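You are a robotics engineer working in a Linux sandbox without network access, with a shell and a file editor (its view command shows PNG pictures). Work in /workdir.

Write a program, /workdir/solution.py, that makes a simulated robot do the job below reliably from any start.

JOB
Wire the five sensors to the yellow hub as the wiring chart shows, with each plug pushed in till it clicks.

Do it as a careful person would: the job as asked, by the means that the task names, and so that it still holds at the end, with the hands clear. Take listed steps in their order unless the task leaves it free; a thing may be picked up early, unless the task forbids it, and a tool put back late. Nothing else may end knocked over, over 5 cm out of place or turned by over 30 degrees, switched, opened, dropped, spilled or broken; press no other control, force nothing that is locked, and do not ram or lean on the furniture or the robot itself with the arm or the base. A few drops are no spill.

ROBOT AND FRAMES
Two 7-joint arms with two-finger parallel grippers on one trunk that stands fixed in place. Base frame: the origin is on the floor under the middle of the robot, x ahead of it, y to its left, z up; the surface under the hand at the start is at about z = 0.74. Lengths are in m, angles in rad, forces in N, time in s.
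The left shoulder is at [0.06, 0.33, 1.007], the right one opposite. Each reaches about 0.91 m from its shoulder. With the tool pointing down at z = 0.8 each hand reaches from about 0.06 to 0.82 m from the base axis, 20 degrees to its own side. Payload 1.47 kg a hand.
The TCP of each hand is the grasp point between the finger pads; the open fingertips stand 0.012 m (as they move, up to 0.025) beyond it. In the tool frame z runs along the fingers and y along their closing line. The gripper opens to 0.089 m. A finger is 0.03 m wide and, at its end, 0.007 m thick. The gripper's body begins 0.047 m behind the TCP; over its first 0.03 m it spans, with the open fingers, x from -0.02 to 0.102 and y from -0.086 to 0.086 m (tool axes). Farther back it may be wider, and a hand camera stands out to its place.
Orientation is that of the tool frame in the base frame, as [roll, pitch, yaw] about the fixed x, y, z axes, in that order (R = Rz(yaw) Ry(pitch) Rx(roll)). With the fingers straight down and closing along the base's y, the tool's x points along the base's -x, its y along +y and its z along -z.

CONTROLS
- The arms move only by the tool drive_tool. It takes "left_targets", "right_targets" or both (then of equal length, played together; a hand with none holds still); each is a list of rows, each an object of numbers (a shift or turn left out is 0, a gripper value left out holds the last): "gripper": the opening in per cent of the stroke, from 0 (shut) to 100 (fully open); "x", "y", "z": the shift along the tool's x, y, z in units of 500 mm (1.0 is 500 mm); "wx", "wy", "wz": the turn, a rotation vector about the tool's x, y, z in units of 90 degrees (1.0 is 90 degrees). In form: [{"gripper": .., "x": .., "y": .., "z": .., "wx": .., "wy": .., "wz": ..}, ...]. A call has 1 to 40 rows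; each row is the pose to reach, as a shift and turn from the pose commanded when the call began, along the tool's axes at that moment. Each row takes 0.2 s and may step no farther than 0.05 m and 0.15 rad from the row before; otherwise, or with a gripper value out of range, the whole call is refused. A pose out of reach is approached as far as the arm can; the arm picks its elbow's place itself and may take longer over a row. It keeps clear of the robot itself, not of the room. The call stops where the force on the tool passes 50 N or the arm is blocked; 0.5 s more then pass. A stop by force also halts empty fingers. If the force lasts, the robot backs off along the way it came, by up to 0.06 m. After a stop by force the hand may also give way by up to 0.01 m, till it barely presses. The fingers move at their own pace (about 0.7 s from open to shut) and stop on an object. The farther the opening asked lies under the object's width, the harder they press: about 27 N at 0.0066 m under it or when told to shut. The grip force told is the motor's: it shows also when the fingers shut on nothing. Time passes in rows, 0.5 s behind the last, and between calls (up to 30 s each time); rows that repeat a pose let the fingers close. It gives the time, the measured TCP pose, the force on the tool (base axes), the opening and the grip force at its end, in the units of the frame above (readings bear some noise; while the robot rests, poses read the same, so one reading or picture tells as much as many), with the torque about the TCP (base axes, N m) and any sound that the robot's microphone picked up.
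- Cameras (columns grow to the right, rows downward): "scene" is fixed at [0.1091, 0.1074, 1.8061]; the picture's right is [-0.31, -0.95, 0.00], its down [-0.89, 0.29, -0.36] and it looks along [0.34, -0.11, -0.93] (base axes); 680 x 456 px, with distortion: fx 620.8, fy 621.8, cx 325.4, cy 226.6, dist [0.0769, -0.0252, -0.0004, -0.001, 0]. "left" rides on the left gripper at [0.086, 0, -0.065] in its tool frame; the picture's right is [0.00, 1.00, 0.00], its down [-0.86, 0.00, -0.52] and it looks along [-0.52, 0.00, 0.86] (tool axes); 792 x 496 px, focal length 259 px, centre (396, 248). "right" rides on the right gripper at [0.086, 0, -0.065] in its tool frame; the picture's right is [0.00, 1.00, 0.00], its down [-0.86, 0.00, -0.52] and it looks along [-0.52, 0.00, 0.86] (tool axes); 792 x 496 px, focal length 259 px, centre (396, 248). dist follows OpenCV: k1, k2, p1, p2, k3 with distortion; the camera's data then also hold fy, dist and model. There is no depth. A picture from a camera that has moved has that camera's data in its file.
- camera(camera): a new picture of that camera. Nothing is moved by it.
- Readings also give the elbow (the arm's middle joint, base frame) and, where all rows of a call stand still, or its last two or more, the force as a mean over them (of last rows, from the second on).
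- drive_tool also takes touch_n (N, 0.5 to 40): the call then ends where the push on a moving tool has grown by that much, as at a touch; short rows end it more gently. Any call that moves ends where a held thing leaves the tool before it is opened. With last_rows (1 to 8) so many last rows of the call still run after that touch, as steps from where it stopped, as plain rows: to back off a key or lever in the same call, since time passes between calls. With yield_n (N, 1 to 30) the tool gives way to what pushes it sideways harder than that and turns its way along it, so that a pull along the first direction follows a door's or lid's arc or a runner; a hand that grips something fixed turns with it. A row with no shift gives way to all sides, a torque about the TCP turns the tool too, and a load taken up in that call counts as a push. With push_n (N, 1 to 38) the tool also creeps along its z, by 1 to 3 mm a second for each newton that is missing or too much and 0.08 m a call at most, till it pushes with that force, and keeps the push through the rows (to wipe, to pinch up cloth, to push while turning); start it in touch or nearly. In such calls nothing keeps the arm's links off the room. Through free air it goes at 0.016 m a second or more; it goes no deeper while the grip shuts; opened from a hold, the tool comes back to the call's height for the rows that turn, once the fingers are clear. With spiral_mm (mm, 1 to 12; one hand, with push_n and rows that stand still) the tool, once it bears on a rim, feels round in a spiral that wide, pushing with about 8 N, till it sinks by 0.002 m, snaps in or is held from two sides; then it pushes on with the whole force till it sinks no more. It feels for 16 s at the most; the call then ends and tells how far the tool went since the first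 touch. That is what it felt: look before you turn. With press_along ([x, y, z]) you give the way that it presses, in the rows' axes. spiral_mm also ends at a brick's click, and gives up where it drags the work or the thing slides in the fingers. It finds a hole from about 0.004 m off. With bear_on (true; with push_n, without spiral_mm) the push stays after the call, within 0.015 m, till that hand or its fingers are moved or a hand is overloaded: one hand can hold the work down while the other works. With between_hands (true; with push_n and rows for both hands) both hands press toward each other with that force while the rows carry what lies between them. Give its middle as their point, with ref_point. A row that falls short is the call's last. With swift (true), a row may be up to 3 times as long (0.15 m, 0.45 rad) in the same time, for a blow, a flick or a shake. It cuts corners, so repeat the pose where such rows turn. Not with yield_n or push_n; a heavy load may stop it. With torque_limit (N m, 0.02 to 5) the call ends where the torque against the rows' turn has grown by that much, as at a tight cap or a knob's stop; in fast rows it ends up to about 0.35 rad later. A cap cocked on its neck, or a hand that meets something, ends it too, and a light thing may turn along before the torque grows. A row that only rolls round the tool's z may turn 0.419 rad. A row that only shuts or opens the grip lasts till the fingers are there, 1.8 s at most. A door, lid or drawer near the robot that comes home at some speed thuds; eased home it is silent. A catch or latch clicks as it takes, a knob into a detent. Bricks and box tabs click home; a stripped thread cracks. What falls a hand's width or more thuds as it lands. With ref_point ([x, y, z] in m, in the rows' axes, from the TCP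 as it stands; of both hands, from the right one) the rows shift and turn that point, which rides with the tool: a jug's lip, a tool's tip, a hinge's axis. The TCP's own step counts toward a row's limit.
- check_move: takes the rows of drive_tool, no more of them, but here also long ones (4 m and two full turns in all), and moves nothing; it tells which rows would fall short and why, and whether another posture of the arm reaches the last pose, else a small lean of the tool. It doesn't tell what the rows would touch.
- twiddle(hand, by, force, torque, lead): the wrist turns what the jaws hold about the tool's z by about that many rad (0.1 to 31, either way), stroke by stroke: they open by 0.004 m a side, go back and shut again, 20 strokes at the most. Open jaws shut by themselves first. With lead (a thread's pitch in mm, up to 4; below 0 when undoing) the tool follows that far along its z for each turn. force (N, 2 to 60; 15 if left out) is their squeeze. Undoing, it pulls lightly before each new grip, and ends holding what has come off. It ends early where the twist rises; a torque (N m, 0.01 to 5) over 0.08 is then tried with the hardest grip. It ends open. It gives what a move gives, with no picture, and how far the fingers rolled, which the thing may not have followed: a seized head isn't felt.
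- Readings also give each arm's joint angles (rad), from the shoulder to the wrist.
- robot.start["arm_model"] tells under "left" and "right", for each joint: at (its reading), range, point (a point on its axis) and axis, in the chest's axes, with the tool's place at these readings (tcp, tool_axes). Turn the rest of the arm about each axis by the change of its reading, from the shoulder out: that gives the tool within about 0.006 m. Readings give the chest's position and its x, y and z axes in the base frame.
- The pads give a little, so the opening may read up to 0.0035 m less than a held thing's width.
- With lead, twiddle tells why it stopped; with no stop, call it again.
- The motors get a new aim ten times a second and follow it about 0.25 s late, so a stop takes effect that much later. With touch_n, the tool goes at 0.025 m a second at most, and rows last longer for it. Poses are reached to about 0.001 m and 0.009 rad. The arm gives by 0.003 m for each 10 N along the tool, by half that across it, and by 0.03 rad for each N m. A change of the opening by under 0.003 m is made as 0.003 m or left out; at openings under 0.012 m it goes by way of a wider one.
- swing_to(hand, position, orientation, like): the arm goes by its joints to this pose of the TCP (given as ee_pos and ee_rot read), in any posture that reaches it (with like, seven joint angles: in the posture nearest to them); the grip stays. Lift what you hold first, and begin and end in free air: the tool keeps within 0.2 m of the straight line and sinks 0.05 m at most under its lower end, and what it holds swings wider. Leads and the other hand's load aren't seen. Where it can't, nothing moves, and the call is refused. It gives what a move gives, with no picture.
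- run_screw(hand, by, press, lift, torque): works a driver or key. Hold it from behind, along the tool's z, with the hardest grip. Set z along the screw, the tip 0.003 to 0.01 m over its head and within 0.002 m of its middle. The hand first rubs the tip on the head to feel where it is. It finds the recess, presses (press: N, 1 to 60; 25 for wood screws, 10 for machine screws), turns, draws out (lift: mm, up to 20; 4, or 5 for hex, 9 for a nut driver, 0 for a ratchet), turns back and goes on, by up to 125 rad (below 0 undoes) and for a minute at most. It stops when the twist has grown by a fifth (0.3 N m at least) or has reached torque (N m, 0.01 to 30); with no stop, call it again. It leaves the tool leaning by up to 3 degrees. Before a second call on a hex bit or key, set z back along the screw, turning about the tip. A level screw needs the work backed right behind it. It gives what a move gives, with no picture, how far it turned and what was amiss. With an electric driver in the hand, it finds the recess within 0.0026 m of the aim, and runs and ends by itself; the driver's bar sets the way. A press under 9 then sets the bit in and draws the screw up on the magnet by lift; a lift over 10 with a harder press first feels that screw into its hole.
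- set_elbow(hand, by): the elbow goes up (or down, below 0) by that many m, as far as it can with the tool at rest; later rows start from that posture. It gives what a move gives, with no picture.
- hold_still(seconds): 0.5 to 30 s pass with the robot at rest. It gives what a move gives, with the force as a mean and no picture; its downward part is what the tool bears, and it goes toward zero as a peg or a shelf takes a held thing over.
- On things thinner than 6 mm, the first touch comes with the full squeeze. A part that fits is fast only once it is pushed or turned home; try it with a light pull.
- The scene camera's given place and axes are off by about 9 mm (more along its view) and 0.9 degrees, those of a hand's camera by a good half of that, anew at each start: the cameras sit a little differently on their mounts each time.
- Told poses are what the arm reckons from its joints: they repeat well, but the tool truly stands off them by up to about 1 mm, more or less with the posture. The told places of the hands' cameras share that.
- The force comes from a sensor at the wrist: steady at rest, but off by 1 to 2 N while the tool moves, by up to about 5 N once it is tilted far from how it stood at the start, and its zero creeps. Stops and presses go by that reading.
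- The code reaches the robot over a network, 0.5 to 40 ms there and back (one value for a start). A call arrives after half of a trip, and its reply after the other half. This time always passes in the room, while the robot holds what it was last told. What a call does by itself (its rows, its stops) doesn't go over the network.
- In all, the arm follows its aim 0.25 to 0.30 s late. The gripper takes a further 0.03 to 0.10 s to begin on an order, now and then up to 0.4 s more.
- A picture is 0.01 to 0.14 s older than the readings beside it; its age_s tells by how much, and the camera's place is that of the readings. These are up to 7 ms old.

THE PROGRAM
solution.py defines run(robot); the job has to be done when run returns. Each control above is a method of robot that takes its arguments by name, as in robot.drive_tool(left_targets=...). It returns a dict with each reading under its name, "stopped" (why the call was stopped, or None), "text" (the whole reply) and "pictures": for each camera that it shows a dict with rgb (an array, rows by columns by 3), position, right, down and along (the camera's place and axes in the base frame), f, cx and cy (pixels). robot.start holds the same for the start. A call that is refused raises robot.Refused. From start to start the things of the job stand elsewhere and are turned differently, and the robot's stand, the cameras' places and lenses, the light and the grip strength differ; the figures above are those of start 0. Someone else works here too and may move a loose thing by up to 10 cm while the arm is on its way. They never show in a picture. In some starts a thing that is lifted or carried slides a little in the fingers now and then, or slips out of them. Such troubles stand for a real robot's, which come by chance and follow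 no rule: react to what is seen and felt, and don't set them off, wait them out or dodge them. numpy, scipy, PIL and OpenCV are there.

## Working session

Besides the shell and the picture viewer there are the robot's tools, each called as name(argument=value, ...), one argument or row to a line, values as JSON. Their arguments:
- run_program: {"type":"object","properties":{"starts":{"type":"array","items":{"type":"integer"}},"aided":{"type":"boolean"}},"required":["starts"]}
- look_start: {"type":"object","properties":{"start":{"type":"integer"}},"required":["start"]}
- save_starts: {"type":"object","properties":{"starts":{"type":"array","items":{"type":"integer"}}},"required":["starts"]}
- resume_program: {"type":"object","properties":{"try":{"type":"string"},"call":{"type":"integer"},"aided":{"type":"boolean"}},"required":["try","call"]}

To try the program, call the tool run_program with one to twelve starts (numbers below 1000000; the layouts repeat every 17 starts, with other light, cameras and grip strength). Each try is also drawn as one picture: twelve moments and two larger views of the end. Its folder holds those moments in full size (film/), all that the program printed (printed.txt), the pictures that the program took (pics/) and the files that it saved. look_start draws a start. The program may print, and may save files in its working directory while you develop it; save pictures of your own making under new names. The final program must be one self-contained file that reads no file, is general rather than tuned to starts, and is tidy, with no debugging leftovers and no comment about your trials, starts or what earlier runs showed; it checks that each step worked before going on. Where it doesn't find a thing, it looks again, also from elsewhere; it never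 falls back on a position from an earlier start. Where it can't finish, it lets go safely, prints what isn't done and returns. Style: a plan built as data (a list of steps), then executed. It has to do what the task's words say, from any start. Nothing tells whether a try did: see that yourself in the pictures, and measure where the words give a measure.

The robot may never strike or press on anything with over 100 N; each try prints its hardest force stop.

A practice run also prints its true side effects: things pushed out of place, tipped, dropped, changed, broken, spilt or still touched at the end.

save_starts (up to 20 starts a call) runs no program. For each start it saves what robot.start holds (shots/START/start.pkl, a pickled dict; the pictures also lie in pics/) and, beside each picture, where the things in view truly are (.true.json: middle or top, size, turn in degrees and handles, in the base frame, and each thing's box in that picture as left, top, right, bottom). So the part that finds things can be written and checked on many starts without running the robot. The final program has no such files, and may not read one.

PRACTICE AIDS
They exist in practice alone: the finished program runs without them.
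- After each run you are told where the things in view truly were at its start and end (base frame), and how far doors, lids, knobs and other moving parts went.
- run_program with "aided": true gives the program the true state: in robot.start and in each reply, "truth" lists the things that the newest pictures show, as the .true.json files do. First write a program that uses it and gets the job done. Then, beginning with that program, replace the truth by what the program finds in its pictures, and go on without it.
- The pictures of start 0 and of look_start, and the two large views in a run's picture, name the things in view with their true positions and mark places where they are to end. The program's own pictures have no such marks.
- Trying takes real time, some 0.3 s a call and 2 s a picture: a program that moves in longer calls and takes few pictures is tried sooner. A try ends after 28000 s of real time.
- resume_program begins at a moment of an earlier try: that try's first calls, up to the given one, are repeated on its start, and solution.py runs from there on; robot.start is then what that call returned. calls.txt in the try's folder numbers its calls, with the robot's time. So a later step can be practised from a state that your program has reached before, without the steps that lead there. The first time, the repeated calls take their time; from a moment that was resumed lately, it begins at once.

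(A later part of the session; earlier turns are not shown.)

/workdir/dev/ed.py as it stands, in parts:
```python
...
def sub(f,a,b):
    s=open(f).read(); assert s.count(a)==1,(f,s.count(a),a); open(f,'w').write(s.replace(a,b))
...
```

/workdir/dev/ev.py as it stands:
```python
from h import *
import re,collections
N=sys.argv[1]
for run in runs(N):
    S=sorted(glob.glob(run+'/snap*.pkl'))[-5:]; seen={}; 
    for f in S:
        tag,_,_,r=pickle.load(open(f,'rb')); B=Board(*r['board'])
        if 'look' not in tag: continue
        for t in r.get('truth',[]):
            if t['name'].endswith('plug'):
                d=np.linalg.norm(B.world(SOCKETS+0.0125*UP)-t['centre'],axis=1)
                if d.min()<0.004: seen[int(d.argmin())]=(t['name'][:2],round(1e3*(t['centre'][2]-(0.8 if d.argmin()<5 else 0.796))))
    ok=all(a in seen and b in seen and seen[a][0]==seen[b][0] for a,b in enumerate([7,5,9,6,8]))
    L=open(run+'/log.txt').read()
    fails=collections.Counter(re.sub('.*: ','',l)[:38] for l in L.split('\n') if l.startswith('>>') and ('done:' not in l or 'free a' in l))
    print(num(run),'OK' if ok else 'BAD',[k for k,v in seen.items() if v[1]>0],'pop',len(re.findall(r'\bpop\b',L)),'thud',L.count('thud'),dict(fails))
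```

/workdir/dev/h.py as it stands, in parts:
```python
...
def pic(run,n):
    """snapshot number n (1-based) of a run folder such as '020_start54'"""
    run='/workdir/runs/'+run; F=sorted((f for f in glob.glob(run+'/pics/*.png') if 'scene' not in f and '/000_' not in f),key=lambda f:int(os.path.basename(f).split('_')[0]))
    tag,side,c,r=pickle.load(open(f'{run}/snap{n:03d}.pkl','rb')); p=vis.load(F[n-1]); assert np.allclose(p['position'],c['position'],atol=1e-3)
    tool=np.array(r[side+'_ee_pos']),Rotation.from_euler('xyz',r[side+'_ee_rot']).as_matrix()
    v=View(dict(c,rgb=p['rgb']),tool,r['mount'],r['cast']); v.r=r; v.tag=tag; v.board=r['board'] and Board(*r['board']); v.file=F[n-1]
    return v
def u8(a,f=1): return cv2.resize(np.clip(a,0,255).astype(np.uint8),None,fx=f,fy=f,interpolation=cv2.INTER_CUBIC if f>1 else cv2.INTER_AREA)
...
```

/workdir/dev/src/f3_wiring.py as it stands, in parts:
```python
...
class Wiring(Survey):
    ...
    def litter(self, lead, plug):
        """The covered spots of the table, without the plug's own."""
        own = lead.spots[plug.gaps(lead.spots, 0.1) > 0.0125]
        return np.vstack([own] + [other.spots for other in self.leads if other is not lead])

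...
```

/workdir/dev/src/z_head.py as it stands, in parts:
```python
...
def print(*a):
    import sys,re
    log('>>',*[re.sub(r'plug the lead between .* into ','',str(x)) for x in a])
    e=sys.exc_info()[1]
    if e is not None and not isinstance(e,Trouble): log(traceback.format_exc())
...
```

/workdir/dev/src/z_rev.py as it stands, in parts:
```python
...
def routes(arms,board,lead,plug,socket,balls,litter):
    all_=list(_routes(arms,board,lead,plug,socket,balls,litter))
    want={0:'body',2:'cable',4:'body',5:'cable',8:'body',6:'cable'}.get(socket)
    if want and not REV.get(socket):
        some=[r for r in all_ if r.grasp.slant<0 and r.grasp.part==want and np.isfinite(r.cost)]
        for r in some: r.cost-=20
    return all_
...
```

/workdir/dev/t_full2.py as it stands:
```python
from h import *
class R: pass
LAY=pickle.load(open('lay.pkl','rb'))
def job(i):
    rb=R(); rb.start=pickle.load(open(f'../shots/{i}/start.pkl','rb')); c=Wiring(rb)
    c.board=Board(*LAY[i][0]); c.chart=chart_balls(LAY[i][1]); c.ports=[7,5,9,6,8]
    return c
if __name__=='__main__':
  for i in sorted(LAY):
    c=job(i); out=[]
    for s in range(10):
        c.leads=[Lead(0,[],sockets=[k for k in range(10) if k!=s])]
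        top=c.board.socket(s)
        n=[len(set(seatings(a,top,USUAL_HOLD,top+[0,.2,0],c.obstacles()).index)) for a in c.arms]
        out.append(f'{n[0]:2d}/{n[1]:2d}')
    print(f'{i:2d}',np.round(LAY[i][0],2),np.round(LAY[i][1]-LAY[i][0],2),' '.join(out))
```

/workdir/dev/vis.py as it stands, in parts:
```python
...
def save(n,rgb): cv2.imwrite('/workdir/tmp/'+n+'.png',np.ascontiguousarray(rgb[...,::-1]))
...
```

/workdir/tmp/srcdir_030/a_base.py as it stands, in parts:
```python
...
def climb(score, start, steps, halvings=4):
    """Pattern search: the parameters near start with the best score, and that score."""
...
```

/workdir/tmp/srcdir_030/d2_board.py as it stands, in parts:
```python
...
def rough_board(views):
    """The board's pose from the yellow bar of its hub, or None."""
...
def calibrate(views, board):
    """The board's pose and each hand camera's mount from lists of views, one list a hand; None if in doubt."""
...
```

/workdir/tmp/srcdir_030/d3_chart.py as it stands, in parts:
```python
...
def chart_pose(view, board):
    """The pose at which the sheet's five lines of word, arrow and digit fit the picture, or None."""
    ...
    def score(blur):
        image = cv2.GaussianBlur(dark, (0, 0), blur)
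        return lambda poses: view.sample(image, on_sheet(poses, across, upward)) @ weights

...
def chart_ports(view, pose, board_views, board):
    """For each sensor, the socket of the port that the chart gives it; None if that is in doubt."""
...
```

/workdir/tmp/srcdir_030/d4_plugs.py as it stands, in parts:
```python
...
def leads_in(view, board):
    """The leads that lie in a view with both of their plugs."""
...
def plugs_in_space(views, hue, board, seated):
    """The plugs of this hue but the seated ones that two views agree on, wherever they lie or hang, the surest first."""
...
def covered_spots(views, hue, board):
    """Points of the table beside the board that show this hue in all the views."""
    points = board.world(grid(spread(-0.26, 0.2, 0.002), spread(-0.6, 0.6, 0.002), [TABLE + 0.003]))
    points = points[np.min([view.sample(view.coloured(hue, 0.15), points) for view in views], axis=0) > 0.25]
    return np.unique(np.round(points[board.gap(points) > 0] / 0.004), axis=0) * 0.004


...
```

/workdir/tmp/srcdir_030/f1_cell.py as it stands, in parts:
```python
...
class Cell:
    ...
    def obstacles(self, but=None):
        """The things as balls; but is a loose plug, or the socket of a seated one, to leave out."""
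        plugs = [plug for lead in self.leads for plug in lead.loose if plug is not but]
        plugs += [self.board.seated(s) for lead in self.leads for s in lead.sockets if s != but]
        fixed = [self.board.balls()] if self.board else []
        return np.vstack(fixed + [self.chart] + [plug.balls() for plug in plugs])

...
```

run_program(
  starts=[354,367,371,355,383,360,362,363,357,358,365,369],
  aided=true,
)

```text
start 354: the program ran to its end; ended at 1201 s after 757 calls; force stops 0; side effects: none; picture: runs/031_start354/film.png
truly, at the start (base frame, m): yellow lead middle [0.755, 0.241, 0.743]; yellow plug middle [0.636, 0.309, 0.747], turned -112.0 degrees; yellow plug middle [0.621, 0.266, 0.747], turned -110.0 degrees; orange lead middle [0.793, 0.125, 0.746]; orange plug middle [0.697, 0.221, 0.748], turned -124.0 degrees; orange plug middle [0.668, 0.181, 0.747], turned -122.0 degrees; green lead middle [0.715, 0.136, 0.743]; green plug middle [0.579, 0.117, 0.747], turned -73.0 degrees; green plug middle [0.594, 0.075, 0.747], turned -74.0 degrees; purple lead middle [0.67, -0.416, 0.743]; purple plug middle [0.538, -0.384, 0.747], turned -94.0 degrees; purple plug middle [0.535, -0.43, 0.747], turned -94.0 degrees; blue lead middle [0.706, -0.483, 0.743]; blue plug middle [0.57, -0.478, 0.747], turned -82.0 degrees; blue plug middle [0.576, -0.523, 0.747], turned -82.0 degrees
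truly, at the end (base frame, m): yellow lead middle [0.723, -0.042, 0.841]; yellow plug middle [0.634, -0.014, 0.8], turned 21.0 degrees; yellow plug middle [0.744, -0.15, 0.796], turned 142.0 degrees; orange lead middle [0.733, -0.033, 0.809]; orange plug middle [0.634, -0.081, 0.8], turned 78.0 degrees; orange plug middle [0.744, -0.05, 0.796], turned -157.0 degrees; green lead middle [0.738, -0.184, 0.81]; green plug middle [0.635, -0.217, 0.8], turned -176.0 degrees; green plug middle [0.744, -0.1, 0.796], turned -79.0 degrees; purple lead middle [0.656, -0.222, 0.814]; purple plug middle [0.634, -0.15, 0.8], turned 147.0 degrees; purple plug middle [0.744, -0.25, 0.796], turned -175.0 degrees; blue lead middle [0.645, -0.202, 0.826]; blue plug middle [0.634, -0.286, 0.8], turned 145.0 degrees; blue plug middle [0.744, -0.2, 0.796], turned -59.0 degrees

start 367: the program ran to its end; ended at 1637 s after 1105 calls; force stops 0; side effects: none; picture: runs/031_start367/film.png
truly, at the start (base frame, m): yellow lead middle [0.626, 0.312, 0.744]; yellow plug middle [0.484, 0.314, 0.747], turned -86.0 degrees; yellow plug middle [0.503, 0.269, 0.747], turned -84.0 degrees; orange lead middle [0.687, 0.267, 0.744]; orange plug middle [0.582, 0.189, 0.747], turned -40.0 degrees; orange plug middle [0.601, 0.158, 0.747], turned -47.0 degrees; green lead middle [0.592, 0.146, 0.743]; green plug middle [0.456, 0.138, 0.747], turned -77.0 degrees; green plug middle [0.466, 0.094, 0.747], turned -77.0 degrees; purple lead middle [0.68, -0.474, 0.743]; purple plug middle [0.567, -0.397, 0.747], turned -114.0 degrees; purple plug middle [0.549, -0.436, 0.748], turned -111.0 degrees; blue lead middle [0.583, -0.485, 0.744]; blue plug middle [0.438,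 -0.498, 0.747], turned -75.0 degrees; blue plug middle [0.47, -0.544, 0.747], turned -80.0 degrees
truly, at the end (base frame, m): yellow lead middle [0.635, -0.051, 0.843]; yellow plug middle [0.534, -0.014, 0.8], turned -77.0 degrees; yellow plug middle [0.644, -0.15, 0.796], turned 166.0 degrees; orange lead middle [0.605, -0.048, 0.855]; orange plug middle [0.534, -0.082, 0.8], turned -18.0 degrees; orange plug middle [0.644, -0.05, 0.796], turned 168.0 degrees; green lead middle [0.576, -0.128, 0.799]; green plug middle [0.644, -0.1, 0.796], turned -59.0 degrees; green plug middle [0.533, -0.218, 0.8], turned 49.0 degrees; purple lead middle [0.562, -0.257, 0.825]; purple plug middle [0.644, -0.25, 0.796], turned 149.0 degrees; purple plug middle [0.534, -0.15, 0.8], turned -32.0 degrees; blue lead middle [0.554, -0.271, 0.812]; blue plug middle [0.534, -0.286, 0.8], turned 123.0 degrees; blue plug middle [0.644, -0.2, 0.796], turned 103.0 degrees

start 371: the program ran to its end; ended at 1478 s after 970 calls; force stops 1, the hardest at 50 N; side effects: none; picture: runs/031_start371/film.png
truly, at the start (base frame, m): yellow lead middle [0.755, 0.241, 0.743]; yellow plug middle [0.636, 0.309, 0.747], turned -112.0 degrees; yellow plug middle [0.621, 0.266, 0.747], turned -110.0 degrees; orange lead middle [0.793, 0.125, 0.746]; orange plug middle [0.697, 0.221, 0.748], turned -124.0 degrees; orange plug middle [0.668, 0.181, 0.747], turned -122.0 degrees; green lead middle [0.715, 0.136, 0.743]; green plug middle [0.579, 0.117, 0.747], turned -73.0 degrees; green plug middle [0.594, 0.075, 0.747], turned -74.0 degrees; purple lead middle [0.67, -0.416, 0.743]; purple plug middle [0.538, -0.384, 0.747], turned -94.0 degrees; purple plug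 middle [0.535, -0.43, 0.747], turned -94.0 degrees; blue lead middle [0.706, -0.483, 0.743]; blue plug middle [0.57, -0.478, 0.747], turned -82.0 degrees; blue plug middle [0.576, -0.523, 0.747], turned -82.0 degrees
truly, at the end (base frame, m): yellow lead middle [0.665, -0.061, 0.831]; yellow plug middle [0.634, -0.014, 0.8], turned -180.0 degrees; yellow plug middle [0.743, -0.15, 0.796], turned 158.0 degrees; orange lead middle [0.703, -0.11, 0.86]; orange plug middle [0.634, -0.082, 0.803], turned 78.0 degrees; orange plug middle [0.744, -0.05, 0.796], turned -71.0 degrees; green lead middle [0.657, -0.104, 0.813]; green plug middle [0.744, -0.1, 0.796], turned -78.0 degrees; green plug middle [0.635, -0.217, 0.8], turned 122.0 degrees; purple lead middle [0.665, -0.22, 0.811]; purple plug middle [0.634, -0.15, 0.8], turned 145.0 degrees; purple plug middle [0.744, -0.25, 0.796], turned -176.0 degrees; blue lead middle [0.713, -0.296, 0.867]; blue plug middle [0.634, -0.286, 0.8], turned 168.0 degrees; blue plug middle [0.744, -0.201, 0.796], turned -162.0 degrees

start 355: the program ran to its end; ended at 977 s after 661 calls; force stops 0; side effects: none; picture: runs/031_start355/film.png
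truly, at the start (base frame, m): yellow lead middle [0.681, 0.396, 0.743]; yellow plug middle [0.546, 0.377, 0.747], turned -72.0 degrees; yellow plug middle [0.56, 0.334, 0.747], turned -72.0 degrees; orange lead middle [0.725, 0.18, 0.743]; orange plug middle [0.606, 0.246, 0.747], turned -109.0 degrees; orange plug middle [0.591, 0.203, 0.747], turned -109.0 degrees; green lead middle [0.615, 0.211, 0.749]; green plug middle [0.482, 0.186, 0.747], turned -67.0 degrees; green plug middle [0.499, 0.144, 0.747], turned -67.0 degrees; purple lead middle [0.699, -0.446, 0.746]; purple plug middle [0.603, -0.349, 0.747], turned -127.0 degrees; purple plug middle [0.58, -0.383, 0.747], turned -121.0 degrees; blue lead middle [0.702, -0.47, 0.744]; blue plug middle [0.566, -0.438, 0.747], turned -99.0 degrees; blue plug middle [0.571, -0.482, 0.747], turned -99.0 degrees
truly, at the end (base frame, m): yellow lead middle [0.578, -0.047, 0.882]; yellow plug middle [0.693, -0.099, 0.796], turned 11.0 degrees; yellow plug middle [0.584, 0.036, 0.8], turned 60.0 degrees; orange lead middle [0.66, 0.055, 0.82]; orange plug middle [0.584, -0.032, 0.8], turned -86.0 degrees; orange plug middle [0.694, 0.001, 0.796], turned -63.0 degrees; green lead middle [0.629, -0.058, 0.792]; green plug middle [0.583, -0.168, 0.8], turned 161.0 degrees; green plug middle [0.694, -0.05, 0.796], turned -68.0 degrees; purple lead middle [0.617, -0.214, 0.816]; purple plug middle [0.694, -0.2, 0.796], turned -175.0 degrees; purple plug middle [0.584, -0.099, 0.8], turned -51.0 degrees; blue lead middle [0.635, -0.243, 0.815]; blue plug middle [0.584, -0.236, 0.8], turned 77.0 degrees; blue plug middle [0.694, -0.15, 0.796], turned 99.0 degrees

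start 383: the program ran to its end; ended at 909 s after 609 calls; force stops 0; side effects: none; picture: runs/031_start383/film.png
truly, at the start (base frame, m): yellow lead middle [0.571, 0.332, 0.743]; yellow plug middle [0.436, 0.349, 0.747], turned -87.0 degrees; yellow plug middle [0.438, 0.304, 0.747], turned -87.0 degrees; orange lead middle [0.587, 0.236, 0.743]; orange plug middle [0.452, 0.252, 0.747], turned -87.0 degrees; orange plug middle [0.454, 0.207, 0.747], turned -87.0 degrees; green lead middle [0.682, 0.195, 0.745]; green plug middle [0.551, 0.158, 0.747], turned 104.0 degrees; green plug middle [0.578, 0.12, 0.748], turned 131.0 degrees; purple lead middle [0.673, -0.409, 0.745]; purple plug middle [0.55, -0.339, 0.747], turned -112.0 degrees; purple plug middle [0.543, -0.384, 0.747], turned -111.0 degrees; blue lead middle [0.683, -0.437, 0.745]; blue plug middle [0.547, -0.459, 0.748], turned -71.0 degrees; blue plug middle [0.566, -0.503, 0.747], turned -72.0 degrees
truly, at the end (base frame, m): yellow lead middle [0.575, -0.033, 0.804]; yellow plug middle [0.643, -0.1, 0.796], turned 136.0 degrees; orange lead middle [0.592, 0.049, 0.8]; orange plug middle [0.533, -0.031, 0.8], turned 170.0 degrees; orange plug middle [0.644, 0.0, 0.796], turned -70.0 degrees; green lead middle [0.623, -0.12, 0.805]; green plug middle [0.644, -0.049, 0.797], turned -35.0 degrees; green plug middle [0.533, -0.168, 0.8], turned -63.0 degrees; purple lead middle [0.6, -0.191, 0.815]; purple plug middle [0.644, -0.2, 0.796], turned 148.0 degrees; purple plug middle [0.534, -0.1, 0.8], turned -75.0 degrees; blue lead middle [0.578, -0.202, 0.821]; blue plug middle [0.534, -0.236, 0.8], turned -81.0 degrees; blue plug middle [0.644, -0.15, 0.796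], turned -104.0 degrees

start 360: the program ran to its end; ended at 1217 s after 790 calls; force stops 0; side effects: none; picture: runs/031_start360/film.png
truly, at the start (base frame, m): yellow lead middle [0.676, 0.501, 0.743]; yellow plug middle [0.54, 0.486, 0.747], turned -74.0 degrees; yellow plug middle [0.553, 0.442, 0.747], turned -74.0 degrees; orange lead middle [0.62, 0.333, 0.743]; orange plug middle [0.485, 0.351, 0.747], turned -88.0 degrees; orange plug middle [0.487, 0.305, 0.747], turned -88.0 degrees; green lead middle [0.767, 0.312, 0.744]; green plug middle [0.632, 0.329, 0.748], turned -88.0 degrees; green plug middle [0.634, 0.284, 0.747], turned -87.0 degrees; purple lead middle [0.657, -0.215, 0.743]; purple plug middle [0.519, -0.232, 0.747], turned -64.0 degrees; purple plug middle [0.539, -0.272, 0.747], turned -64.0 degrees; blue lead middle [0.641, -0.396, 0.743]; blue plug middle [0.513, -0.352, 0.747], turned -99.0 degrees; blue plug middle [0.505, -0.397, 0.747], turned -99.0 degrees
truly, at the end (base frame, m): yellow lead middle [0.686, 0.115, 0.838]; yellow plug middle [0.584, 0.136, 0.8], turned -23.0 degrees; yellow plug middle [0.694, 0.0, 0.796], turned 51.0 degrees; orange lead middle [0.654, 0.147, 0.801]; orange plug middle [0.583, 0.069, 0.8], turned 162.0 degrees; orange plug middle [0.694, 0.1, 0.796], turned -79.0 degrees; green lead middle [0.61, 0.046, 0.809]; green plug middle [0.583, -0.068, 0.8], turned 164.0 degrees; green plug middle [0.694, 0.05, 0.796], turned -40.0 degrees; purple lead middle [0.606, -0.069, 0.813]; purple plug middle [0.584, 0.0, 0.8], turned 180.0 degrees; purple plug middle [0.694, -0.1, 0.796], turned -175.0 degrees; blue lead middle [0.673, -0.153, 0.827]; blue plug middle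 [0.584, -0.136, 0.8], turned 146.0 degrees; blue plug middle [0.694, -0.05, 0.796], turned -111.0 degrees

start 362: the program ran to its end; ended at 942 s after 604 calls; force stops 0; side effects: none; picture: runs/031_start362/film.png
truly, at the start (base frame, m): yellow lead middle [0.599, 0.348, 0.744]; yellow plug middle [0.47, 0.393, 0.747], turned -100.0 degrees; yellow plug middle [0.464, 0.361, 0.747], turned -103.0 degrees; orange lead middle [0.613, 0.293, 0.744]; orange plug middle [0.479, 0.287, 0.747], turned -78.0 degrees; orange plug middle [0.483, 0.248, 0.747], turned -80.0 degrees; green lead middle [0.555, 0.21, 0.743]; green plug middle [0.418, 0.235, 0.747], turned -83.0 degrees; green plug middle [0.424, 0.189, 0.747], turned -82.0 degrees; purple lead middle [0.57, -0.278, 0.744]; purple plug middle [0.433, -0.289, 0.747], turned -77.0 degrees; purple plug middle [0.444, -0.322, 0.747], turned -78.0 degrees; blue lead middle [0.577, -0.33, 0.744]; blue plug middle [0.46, -0.391, 0.747], turned -52.0 degrees; blue plug middle [0.472, -0.417, 0.747], turned -55.0 degrees
truly, at the end (base frame, m): yellow lead middle [0.56, 0.026, 0.834]; yellow plug middle [0.484, 0.086, 0.8], turned 167.0 degrees; yellow plug middle [0.594, -0.05, 0.795], turned -150.0 degrees; orange lead middle [0.549, 0.098, 0.801]; orange plug middle [0.484, 0.019, 0.8], turned 174.0 degrees; orange plug middle [0.594, 0.05, 0.796], turned -94.0 degrees; green lead middle [0.519, -0.008, 0.807]; green plug middle [0.485, -0.118, 0.8], turned 162.0 degrees; green plug middle [0.594, 0.0, 0.796], turned -25.0 degrees; purple lead middle [0.507, -0.129, 0.825]; purple plug middle [0.484, -0.05, 0.8], turned 135.0 degrees; purple plug middle [0.594, -0.15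, 0.796], turned 131.0 degrees; blue lead middle [0.502, -0.18, 0.831]; blue plug middle [0.484, -0.186, 0.8], turned -12.0 degrees; blue plug middle [0.594, -0.1, 0.796], turned -54.0 degrees

start 363: the program ran to its end; ended at 1443 s after 956 calls; force stops 0; side effects: none; picture: runs/031_start363/film.png
truly, at the start (base frame, m): yellow lead middle [0.68, 0.48, 0.743]; yellow plug middle [0.545, 0.5, 0.747], turned -89.0 degrees; yellow plug middle [0.546, 0.455, 0.747], turned -89.0 degrees; orange lead middle [0.674, 0.394, 0.743]; orange plug middle [0.538, 0.377, 0.747], turned -73.0 degrees; orange plug middle [0.551, 0.334, 0.747], turned -73.0 degrees; green lead middle [0.637, 0.285, 0.743]; green plug middle [0.501, 0.27, 0.747], turned -74.0 degrees; green plug middle [0.514, 0.226, 0.747], turned -74.0 degrees; purple lead middle [0.725, -0.23, 0.743]; purple plug middle [0.589, -0.245, 0.747], turned -74.0 degrees; purple plug middle [0.602, -0.289, 0.747], turned -74.0 degrees; blue lead middle [0.616, -0.305, 0.743]; blue plug middle [0.48, -0.321, 0.747], turned -52.0 degrees; blue plug middle [0.508, -0.357, 0.747], turned -52.0 degrees
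truly, at the end (base frame, m): yellow lead middle [0.605, -0.028, 0.834]; yellow plug middle [0.584, -0.135, 0.8], turned -42.0 degrees; yellow plug middle [0.694, -0.05, 0.796], turned -103.0 degrees; orange lead middle [0.646, 0.069, 0.816]; orange plug middle [0.584, 0.069, 0.8], turned 72.0 degrees; orange plug middle [0.694, 0.1, 0.796], turned 126.0 degrees; green lead middle [0.617, 0.055, 0.826]; green plug middle [0.584, -0.067, 0.8], turned 168.0 degrees; green plug middle [0.694, 0.05, 0.796], turned -18.0 degrees; purple lead middle [0.623, -0.117, 0.823]; purple plug middle [0.694, -0.1, 0.796], turned -148.0 degrees; purple plug middle [0.584, 0.001, 0.801], turned 45.0 degrees; blue lead middle [0.638, 0.1, 0.832]; blue plug middle [0.584, 0.136, 0.8], turned -18.0 degrees; blue plug middle [0.694, 0.0, 0.796], turned -38.0 degrees

start 357: the program ran to its end; ended at 1344 s after 849 calls; force stops 0; side effects: none; picture: runs/031_start357/film.png
truly, at the start (base frame, m): yellow lead middle [0.615, 0.423, 0.743]; yellow plug middle [0.479, 0.429, 0.747], turned -83.0 degrees; yellow plug middle [0.485, 0.383, 0.747], turned -83.0 degrees; orange lead middle [0.499, 0.304, 0.743]; orange plug middle [0.362, 0.31, 0.747], turned -83.0 degrees; orange plug middle [0.368, 0.265, 0.747], turned -83.0 degrees; green lead middle [0.53, 0.172, 0.743]; green plug middle [0.397, 0.203, 0.747], turned -94.0 degrees; green plug middle [0.394, 0.158, 0.747], turned -94.0 degrees; purple lead middle [0.57, -0.336, 0.743]; purple plug middle [0.444, -0.285, 0.747], turned -103.0 degrees; purple plug middle [0.434, -0.329, 0.747], turned -103.0 degrees; blue lead middle [0.569, -0.47, 0.743]; blue plug middle [0.451, -0.401, 0.747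], turned -111.0 degrees; blue plug middle [0.435, -0.444, 0.747], turned -111.0 degrees; wiring chart middle [0.757, -0.09, 0.873], turned -92.0 degrees
truly, at the end (base frame, m): yellow lead middle [0.505, 0.0, 0.836]; yellow plug middle [0.544, -0.05, 0.796], turned -144.0 degrees; yellow plug middle [0.435, 0.087, 0.803], turned -10.0 degrees; orange lead middle [0.511, -0.023, 0.812]; orange plug middle [0.434, 0.019, 0.8], turned 148.0 degrees; orange plug middle [0.544, 0.049, 0.796], turned -104.0 degrees; green lead middle [0.457, -0.003, 0.805]; green plug middle [0.434, -0.118, 0.8], turned -116.0 degrees; green plug middle [0.544, 0.0, 0.796], turned 11.0 degrees; purple lead middle [0.465, -0.121, 0.805]; purple plug middle [0.434, -0.05, 0.8], turned 136.0 degrees; purple plug middle [0.544, -0.149, 0.796], turned 152.0 degrees; blue lead middle [0.53, -0.184, 0.803]; blue plug middle [0.434, -0.185, 0.8], turned 154.0 degrees; blue plug middle [0.544, -0.1, 0.796], turned -90.0 degrees

start 358: the program ran to its end; ended at 1202 s after 773 calls; force stops 0; side effects: none; picture: runs/031_start358/film.png
truly, at the start (base frame, m): yellow lead middle [0.513, 0.473, 0.743]; yellow plug middle [0.378, 0.454, 0.747], turned -72.0 degrees; yellow plug middle [0.392, 0.41, 0.747], turned -72.0 degrees; orange lead middle [0.599, 0.38, 0.743]; orange plug middle [0.462, 0.379, 0.747], turned -80.0 degrees; orange plug middle [0.47, 0.334, 0.747], turned -80.0 degrees; green lead middle [0.611, 0.237, 0.743]; green plug middle [0.481, 0.278, 0.747], turned -98.0 degrees; green plug middle [0.475, 0.233, 0.747], turned -98.0 degrees; purple lead middle [0.656, -0.198, 0.743]; purple plug middle [0.521, -0.218, 0.747], turned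 -74.0 degrees; purple plug middle [0.536, -0.261, 0.747], turned -71.0 degrees; blue lead middle [0.522, -0.363, 0.743]; blue plug middle [0.39, -0.332, 0.747], turned -94.0 degrees; blue plug middle [0.387, -0.377, 0.747], turned -94.0 degrees
truly, at the end (base frame, m): yellow lead middle [0.536, 0.103, 0.821]; yellow plug middle [0.484, 0.136, 0.8], turned 146.0 degrees; yellow plug middle [0.594, 0.0, 0.796], turned 96.0 degrees; orange lead middle [0.556, 0.144, 0.797]; orange plug middle [0.594, 0.1, 0.796], turned -106.0 degrees; green lead middle [0.563, 0.023, 0.814]; green plug middle [0.484, -0.068, 0.8], turned -106.0 degrees; green plug middle [0.594, 0.05, 0.796], turned -3.0 degrees; purple lead middle [0.558, -0.067, 0.822]; purple plug middle [0.484, 0.0, 0.8], turned 2.0 degrees; purple plug middle [0.594, -0.101, 0.796], turned 149.0 degrees; blue lead middle [0.563, -0.151, 0.826]; blue plug middle [0.594, -0.05, 0.796], turned 131.0 degrees; blue plug middle [0.484, -0.136, 0.8], turned 164.0 degrees

start 365: the program ran to its end; ended at 1376 s after 925 calls; force stops 0; side effects: none; picture: runs/031_start365/film.png
truly, at the start (base frame, m): yellow lead middle [0.731, 0.451, 0.744]; yellow plug middle [0.596, 0.429, 0.747], turned -71.0 degrees; yellow plug middle [0.611, 0.386, 0.747], turned -71.0 degrees; orange lead middle [0.672, 0.405, 0.743]; orange plug middle [0.542, 0.362, 0.747], turned -62.0 degrees; orange plug middle [0.564, 0.322, 0.747], turned -62.0 degrees; green lead middle [0.747, 0.251, 0.743]; green plug middle [0.633, 0.283, 0.747], turned -88.0 degrees; green plug middle [0.635, 0.238, 0.747], turned -88.0 degrees; purple lead middle [0.757, -0.208, 0.743]; purple plug middle [0.622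, -0.228, 0.747], turned -72.0 degrees; purple plug middle [0.636, -0.272, 0.747], turned -72.0 degrees; blue lead middle [0.697, -0.368, 0.743]; blue plug middle [0.561, -0.356, 0.747], turned -86.0 degrees; blue plug middle [0.564, -0.402, 0.747], turned -86.0 degrees
truly, at the end (base frame, m): yellow lead middle [0.642, 0.1, 0.82]; yellow plug middle [0.584, 0.136, 0.8], turned -19.0 degrees; yellow plug middle [0.694, 0.0, 0.796], turned 29.0 degrees; orange lead middle [0.682, 0.129, 0.8]; orange plug middle [0.584, 0.069, 0.8], turned 162.0 degrees; orange plug middle [0.694, 0.1, 0.796], turned -78.0 degrees; green lead middle [0.66, 0.049, 0.827]; green plug middle [0.584, -0.068, 0.8], turned -150.0 degrees; green plug middle [0.694, 0.05, 0.796], turned -18.0 degrees; purple lead middle [0.679, -0.066, 0.816]; purple plug middle [0.584, 0.0, 0.8], turned 134.0 degrees; purple plug middle [0.694, -0.1, 0.796], turned -17.0 degrees; blue lead middle [0.598, -0.053, 0.827]; blue plug middle [0.584, -0.136, 0.8], turned 157.0 degrees; blue plug middle [0.695, -0.05, 0.797], turned -73.0 degrees

start 369: the program did not end by itself; ended at 6 s after 3 calls; force stops 0; side effects: none; picture: runs/031_start369/film.png
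truly, at the start (base frame, m): yellow lead middle [0.688, 0.287, 0.744]; yellow plug middle [0.581, 0.373, 0.747], turned -120.0 degrees; yellow plug middle [0.561, 0.335, 0.747], turned -117.0 degrees; orange lead middle [0.67, 0.244, 0.744]; orange plug middle [0.528, 0.264, 0.747], turned -94.0 degrees; orange plug middle [0.545, 0.215, 0.747], turned -91.0 degrees; green lead middle [0.611, 0.132, 0.743]; green plug middle [0.477, 0.159, 0.747], turned -91.0 degrees; green plug middle [0.476, 0.113, 0.747], turned -91.0 degrees; purple lead middle [0.702, -0.319, 0.743]; purple plug middle [0.567, -0.339, 0.747], turned -72.0 degrees; purple plug middle [0.581, -0.382, 0.748], turned -71.0 degrees; blue lead middle [0.632, -0.391, 0.743]; blue plug middle [0.501, -0.357, 0.747], turned -95.0 degrees; blue plug middle [0.497, -0.403, 0.747], turned -95.0 degrees
truly, at the end (base frame, m): yellow lead middle [0.688, 0.287, 0.744]; yellow plug middle [0.581, 0.373, 0.747], turned -120.0 degrees; yellow plug middle [0.561, 0.335, 0.747], turned -117.0 degrees; orange lead middle [0.67, 0.244, 0.744]; orange plug middle [0.528, 0.264, 0.747], turned -94.0 degrees; orange plug middle [0.545, 0.215, 0.747], turned -91.0 degrees; green lead middle [0.611, 0.132, 0.743]; green plug middle [0.477, 0.159, 0.747], turned -91.0 degrees; green plug middle [0.476, 0.113, 0.747], turned -91.0 degrees; purple lead middle [0.702, -0.319, 0.743]; purple plug middle [0.567, -0.339, 0.747], turned -72.0 degrees; purple plug middle [0.581, -0.382, 0.748], turned -71.0 degrees; blue lead middle [0.632, -0.391, 0.743]; blue plug middle [0.501, -0.357, 0.747], turned -95.0 degrees; blue plug middle [0.497, -0.403, 0.747], turned -95.0 degrees; wiring chart middle [0.94, 0.002,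 0.873], turned -83.0 degrees
```

```bash
cd /workdir/runs/031_start369; ls -la . pics; cat calls.txt; cat printed.txt; cat log.txt; cd /workdir/dev; python3 ev.py 031 2>&1 | cut -c1-420
```

```text
.:
total 1072
drwxr-xr-x   4 agent agent   4096 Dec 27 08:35 .
drwxr-xr-x 162 agent agent   4096 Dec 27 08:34 ..
-rw-r--r--   1 agent agent     49 Jan  1  1970 calls.txt
drwxr-xr-x   2 agent agent   4096 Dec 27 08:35 film
-rw-r--r--   1 agent agent 970799 Jan  1  1970 film.png
-rw-r--r--   1 agent agent    142 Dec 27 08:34 log.txt
drwxr-xr-x   2 agent agent   4096 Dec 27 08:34 pics
-rw-r--r--   1 agent agent      0 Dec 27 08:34 printed.txt
-rw-r--r--   1 agent agent   4021 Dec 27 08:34 snap001.pkl
-rw-r--r--   1 agent agent  90818 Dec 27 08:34 solution.py

pics:
total 2176
drwxr-xr-x 2 agent agent   4096 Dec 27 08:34 .
drwxr-xr-x 4 agent agent   4096 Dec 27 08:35 ..
-rw-r--r-- 1 agent agent    195 Jan  1  1970 000_left.json
-rw-r--r-- 1 agent agent 535553 Jan  1  1970 000_left.png
-rw-r--r-- 1 agent agent    189 Jan  1  1970 000_right.json
-rw-r--r-- 1 agent agent 597814 Jan  1  1970 000_right.png
-rw-r--r-- 1 agent agent    278 Jan  1  1970 000_scene.json
-rw-r--r-- 1 agent agent 472220 Jan  1  1970 000_scene.png
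-rw-r--r-- 1 agent agent    199 Jan  1  1970 004_right.json
-rw-r--r-- 1 agent agent 590803 Jan  1  1970 004_right.png
1 3.8 s swing_to
2 5.8 s swing_to
3 5.8 s camera
>> done: find the board
  pic 1 t=6 wall=11 look<find_chart right [ 0.652 -0.101  1.094] [-178.  -45.] q [ 0.7  0.1 -0.3  1.9 -0.6  0.5 -2.4]
354 OK [] pop 1 thud 0 {'the plug did not find the hole': 1, 'the plug did not click': 1, 'free a lead that is stuck': 1}
355 OK [] pop 1 thud 1 {'the plug slid out of the fingers': 1, 'free a lead that is stuck': 1}
357 OK [0] pop 2 thud 0 {'the plug did not click': 1, 'something lies across the socket': 1, 'free a lead that is stuck': 2, 'the fingers did not close on the plug': 2, 'no hand can take the plug to its socke': 1, 'the plug slid out of the fingers': 1, 'the held thing left the tool; the comm': 1}
358 OK [] pop 2 thud 0 {'the held thing left the tool; the comm': 1, 'the right hand fell short (None)': 1, '>> port 4 is empty again': 1, 'free a lead that is stuck': 1}
360 OK [] pop 2 thud 0 {'free a lead that is stuck': 2, 'no loose plug of the lead is in sight': 2, 'the plug slid out of the fingers': 1, 'no hand can take the plug to its socke': 1}
362 OK [] pop 1 thud 0 {'free a lead that is stuck': 1}
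363 OK [2] pop 2 thud 0 {'the plug did not click': 1, 'something is in the way of the hand': 2, 'free a lead that is stuck': 2, 'the plug slid out of the fingers': 4, 'the force on the tool changed by as mu': 3}
365 OK [8] pop 1 thud 0 {'the plug did not click': 2, 'the plug did not find the hole': 2, '>> there is no room for a second view': 2, 'free a lead that is stuck': 1}
367 OK [] pop 3 thud 0 {'no hand can take the plug to its socke': 4, 'the fingers did not close on the plug': 7, 'free a lead that is stuck': 3, 'the plug did not click': 2}
369 BAD [] pop 0 thud 0 {}
371 OK [1] pop 4 thud 1 {'the plug did not click': 1, '>> port 1 is empty again': 3, '>> the left arm did not finish its swi': 2, 'free a lead that is stuck': 1, 'the plug slid out of the fingers': 1}
383 OK [6] pop 1 thud 0 {'free a lead that is stuck': 1}
```

```bash
cd /workdir/dev; cat src/d1_view.py src/d3_chart.py; cat > t_369.py <<'E'
from h import *
import resource
v=pic('031_start369',1); print(v.board)
vis.save('a',u8(v.rgb,1.2))
t=time.time(); print(chart_pose(v,v.board),time.time()-t,resource.getrusage(resource.RUSAGE_SELF).ru_maxrss/1e3,'MB')
E
timeout 300 python3 -X faulthandler t_369.py; free -m; nproc; cat /sys/fs/cgroup/memory.max /sys/fs/cgroup/memory.events /sys/fs/cgroup/memory.peak 2>/dev/null
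```

```text
# ---------------------------------------------------------------- pictures

FREE_ROWS = 278  # the fingers never show above this row of a hand camera's picture


class View:
    """A hand camera's picture with the pose it was taken from; mount corrects how the camera sits."""

    def __init__(self, picture, tool=None, mount=np.zeros(6), neutral=np.zeros(2)):
        self.rgb = np.asarray(picture["rgb"], np.float32)
        self.told_place = np.array(picture["position"], float)
        self.told_axes = np.column_stack([picture[name] for name in ("right", "down", "along")])
        self.focal, self.centre = picture["f"], np.array([picture["cx"], picture["cy"]], float)
        self.tool, self.neutral = tool, neutral
        self.remount(mount)

    def remount(self, mount):
        self.place, self.axes = self.told_place + self.told_axes @ mount[:3], self.told_axes @ turn(mount[3:])
        return self

    def project(self, points):
        local = (points - self.place) @ self.axes
        return self.centre + self.focal * local[..., :2] / np.maximum(local[..., 2:], 1e-4)

    def rays(self, pixels):
        """Directions through pixels, scaled to unit depth."""
        flat = (np.asarray(pixels, float) - self.centre) / self.focal
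        return flat @ self.axes[:, :2].T + self.axes[:, 2]

    def on_level(self, pixels, z):
        rays = self.rays(pixels)
        return self.place + rays * (z - self.place[2]) / np.minimum(rays[..., 2:], -1e-3)

    def shows(self, points, rows=FREE_ROWS):
        pixels = self.project(points)
        return ((pixels > 2) & (pixels < [self.rgb.shape[1] - 3, rows])).all(-1)

    def sample(self, image, points):
        return map_coordinates(image, np.moveaxis(self.project(points)[..., ::-1], -1, 0), order=1)

    def patch(self, image, middle, first, second, halves, step):
        """A rectified piece of a plane, and its points."""
        a, b = (np.arange(-round(half / step), round(half / step) + 1) * step for half in halves)
        points = middle + a[:, None, None] * first + b[:, None] * second
        return self.sample(image, points), points

    @cached_property
    def red(self):
        return np.ascontiguousarray(self.rgb[..., 0])

    @cached_property
    def white(self):
        return self.rgb.min(2)

    @cached_property
    def logs(self):
        return np.log(cv2.GaussianBlur(self.rgb, (0, 0), 0.6) + 10)

    @cached_property
    def light(self):
        return self.logs.mean(2)

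    @cached_property
    def chroma(self):
        """Red and blue against green, as complex numbers: the angle is the hue, the size the vividness."""
        cast = self.logs[..., ::2] - self.logs[..., 1:2] - self.neutral.astype(np.float32)
        return cast[..., 0] + 1j * cast[..., 1]

    def coloured(self, hue, least=0.2):
        """From 0 to 1: how surely each pixel has this hue."""
        turned = self.chroma * np.complex64(np.exp(-1j * hue))
        return np.clip((turned.real - least) / 0.3, 0, 1) * np.clip((0.42 - np.abs(np.angle(turned))) / 0.2, 0, 1)


def table_cast(view):
    """The chroma halfway between the table's and plain grey, from a view in which the table prevails."""
    logs = view.logs[view.light > np.percentile(view.light, 60)]
    return np.median(logs[:, ::2] - logs[:, 1:2], axis=0) + [-0.03, 0.07]


def edge(profile, step, around, reach, blur):
    """The offset from a profile's middle of its steepest rise within reach of around, or None."""
    slope = gaussian_filter1d(profile, blur / step, order=1)
    offsets = (np.arange(len(slope)) - (len(slope) - 1) / 2) * step
    inside = np.flatnonzero(np.abs(offsets - around) < reach)
    k = inside[slope[inside].argmax()]
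    if k in (inside[0], inside[-1]) or slope[k] <= 0:
        return None
    return offsets[k] + 0.5 * step * (slope[k - 1] - slope[k + 1]) / (slope[k - 1] - 2 * slope[k] + slope[k + 1])


# ---------------------------------------------------------------- finding and reading the chart

SHEET = (0.21, 0.316)  # half its width, and its length up the slope
SHEET_LEAN = np.radians(34)
LINES = 0.0485 + 0.0395 * np.arange(5)


def on_sheet(pose, across, upward):
    """Points of the sheet; its pose is the x and y of the middle of its lower edge, and its yaw."""
    pose = np.asarray(pose)[..., None, :]
    back, foot = level(pose[..., 2]), pose * [1, 1, 0] + TABLE * UP
    slope = back * np.sin(SHEET_LEAN) + UP * np.cos(SHEET_LEAN)
    return foot + np.asarray(across)[:, None] * np.cross(back, UP) + np.asarray(upward)[:, None] * slope


def ink(image, size):
    """How much darker each pixel is than the paper around it."""
    return 1 - (image + 10) / (cv2.morphologyEx(image, cv2.MORPH_CLOSE, np.ones((size, size))) + 10)


def chart_pose(view, board):
    """The pose at which the sheet's five lines of word, arrow and digit fit the picture, or None."""
    shaft = spread(-0.045, 0.075, 0.03)
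    groups = [(shaft, [0], 1), (shaft, [-0.011, 0.011], -1), ([0.086], [-0.002, 0.002], 0.3), ([0.108, 0.155], [0], -0.4),
              ([0.122, 0.13], [-0.008, 0.008], 0.3), ([-0.17, -0.155, -0.14], [-0.006, 0.006], 0.3), ([-0.062], [0], -0.2)]
    marks = [(x, line + dy, weight / len(xs) / len(dys) / 5) for xs, dys, weight in groups
             for x in xs for dy in dys for line in LINES]
    marks += [(x, line, -0.2 / len(shaft)) for x in shaft for line in (2 * LINES[0] - LINES[1], 2 * LINES[4] - LINES[3])]
    across, upward, weights = np.array(marks).T
    dark = ink(view.red, 11)
    poses = [board.x, board.y, board.yaw] + grid(spread(0.02, 0.36, 0.005), spread(-0.27, 0.27, 0.02), spread(-0.7, 0.7, 0.05))

    def score(blur):
        image = cv2.GaussianBlur(dark, (0, 0), blur)
        return lambda poses: view.sample(image, on_sheet(poses, across, upward)) @ weights

    fine = score(1.0)
    fits = [climb(fine, pose, [0.003, 0.008, 0.03]) for pose in poses[np.argsort(-score(2.0)(poses))[:100]]]
    pose, match = max(fits, key=lambda fit: fit[1])
    return pose if match > 0.2 else None


def chart_balls(pose):
    return as_balls(on_sheet(pose, *grid(spread(-SHEET[0], SHEET[0], 0.017), spread(0, SHEET[1], 0.017)).T), 0.004)


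def lettering(strokes):
    """The writing in a picture of strokes, cut to its box and brought to a standard size, level and contrast."""
    count, parts, stats, _ = cv2.connectedComponentsWithStats((strokes > 0.5 * np.percentile(strokes, 99)).astype(np.uint8))
    tall = np.flatnonzero((stats[:, 3] > 0.42 * len(strokes)) & (stats[:, 3] < len(strokes)) & (np.arange(count) > 0))
    x, y, width, height = cv2.boundingRect(np.isin(parts, tall).astype(np.uint8))
    if not width:
        return np.zeros(24 * 96)
    image = cv2.GaussianBlur(cv2.resize(strokes[y:y + height, x:x + width], (96, 24)), (0, 0), 1.2).ravel()
    return unit(image - image.mean())


def chart_ports(view, pose, board_views, board):
    """For each sensor, the socket of the port that the chart gives it; None if that is in doubt."""
    foot, right, slope = on_sheet(pose, [0, 1, 0], [0, 0, 1])
    written = [lettering(ink(view.patch(view.red, on_sheet(pose, [x], [line])[0], foot - slope, right - foot,
                                        (0.021, half), 0.0005)[0], 31))
               for x, half in ((-0.13, 0.074), (0.13, 0.028)) for line in LINES]
    ahead, left, _ = turn(board.yaw * UP).T
    likeness = np.full((10, 10), -1.0)
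    for seen in board_views:
        for k, (middle, halves) in enumerate(zip(board.world(LABELS), LABEL_HALVES)):
            image, points = seen.patch(seen.white, middle, -ahead, -left, np.subtract(halves, 0.0008), 0.00025)
            if seen.shows(points).all():
                likeness[k] = np.maximum(likeness[k], written @ lettering(image - np.percentile(image, 10)))
    orders = []
    for block in (likeness[:5, :5], likeness[5:, 5:]):
        lines = linear_sum_assignment(-block)[1]
        if np.sum((block.argmax(1) == lines) & (block.max(1) > 0.7)) < 4:
            return None
        orders.append(lines)
    return 5 + np.argsort(orders[1])[orders[0]]


Board(x=np.float64(0.6939926899242296), y=np.float64(-0.09958120603956952), yaw=np.float64(0.03490658503988659))
[ 0.853 -0.007  0.132] 1.5889971256256104 890.984 MB
               total        used        free      shared  buff/cache   available
Mem:            3984         353        3422          13         456        3631
Swap:              0           0           0
2
```

View /workdir/tmp/a.png

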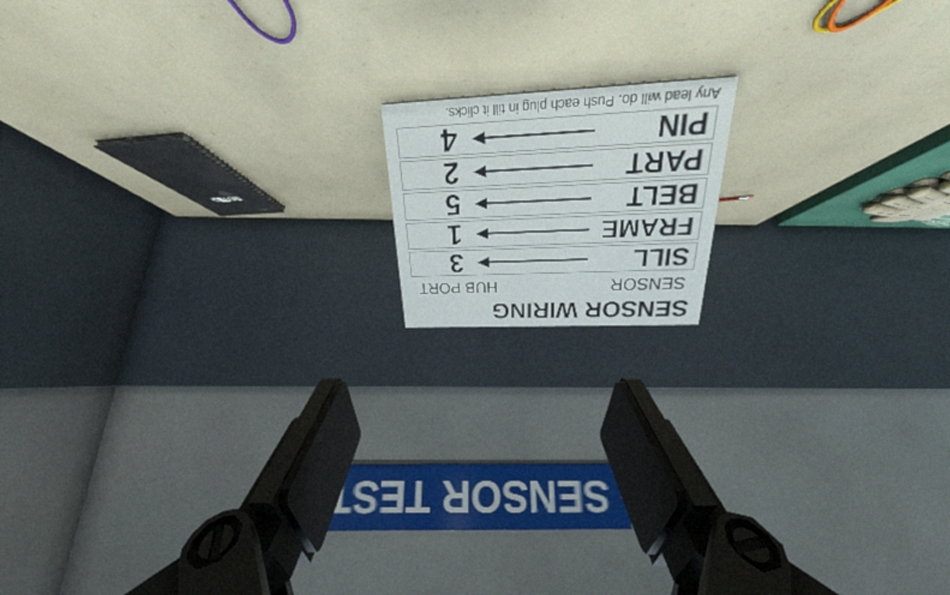

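```bash
cd /workdir/dev; python3 - <<'E'
from ed import *
sub('d3_chart.py','''    fine = score(1.0)
    fits = [climb(fine, pose, [0.003, 0.008, 0.03]) for pose in poses[np.argsort(-score(2.0)(poses))[:100]]]
''','''    coarse, fine = np.concatenate(list(map(score(2.0), np.array_split(poses, 100)))), score(1.0)
    fits = [climb(fine, pose, [0.003, 0.008, 0.03]) for pose in poses[np.argsort(-coarse)[:100]]]
''')
E
python3 t_369.py
cat > t_mem.py <<'E'
from t_full2 import *
import tracemalloc,resource
def prof(name,f):
    tracemalloc.start(); t=time.time(); r=f(); print(f'{name:16s}',round(tracemalloc.get_traced_memory()[1]/1e6),'MB',round(time.time()-t,1),'s rss',resource.getrusage(resource.RUSAGE_SELF).ru_maxrss//1000); tracemalloc.stop(); return r
run='031_start362'
V=[pic(run,k) for k in range(1,12)]; print([v.tag for v in V])
prof('rough',lambda:rough_board(V[1:3]))
pose=prof('chart',lambda:chart_pose(V[0],V[0].board))
b,m=prof('calib',lambda:calibrate([V[1:4],V[4:7]],V[1].board))
prof('ports',lambda:chart_ports(V[0],pose,V[1:7],b))
L=prof('leads',lambda:leads_in(V[7],b))+leads_in(V[8],b)
c=job(5); c.board=b; c.leads=L
for l in L:
    l.spots=prof('spots',lambda:covered_spots(V[9:11],l.hue,b)); prof('space',lambda:plugs_in_space(V[9:11],l.hue,b,[]))
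l=L[-1]; p=l.loose[0]
prof('routes',lambda:list(routes(c.arms,b,l,p,0,c.obstacles(but=p),c.litter(l,p))))
E
python3 t_mem.py
```

```text
Board(x=np.float64(0.6939926899242296), y=np.float64(-0.09958120603956952), yaw=np.float64(0.03490658503988659))
[ 0.853 -0.007  0.132] 0.8863074779510498 120.664 MB
['look<find_chart', 'look<measure_board', 'look<measure_board', 'look<measure_board', 'look<measure_board', 'look<measure_board', 'look<measure_board', 'look<find_leads', 'look<find_leads', 'look<look_twice', 'look_twice<rescan']
rough            25 MB 0.1 s rss 176
chart            15 MB 1.1 s rss 181
calib            16 MB 1.3 s rss 187
ports            11 MB 0.2 s rss 192
leads            20 MB 0.3 s rss 212
spots            30 MB 0.0 s rss 247
space            19 MB 0.0 s rss 250
spots            14 MB 0.0 s rss 250
space            32 MB 0.2 s rss 267
spots            14 MB 0.0 s rss 267
space            32 MB 0.7 s rss 267
spots            14 MB 0.0 s rss 267
space            32 MB 0.3 s rss 267
spots            14 MB 0.0 s rss 267
space            32 MB 1.3 s rss 269
routes           29 MB 2.8 s rss 269
```

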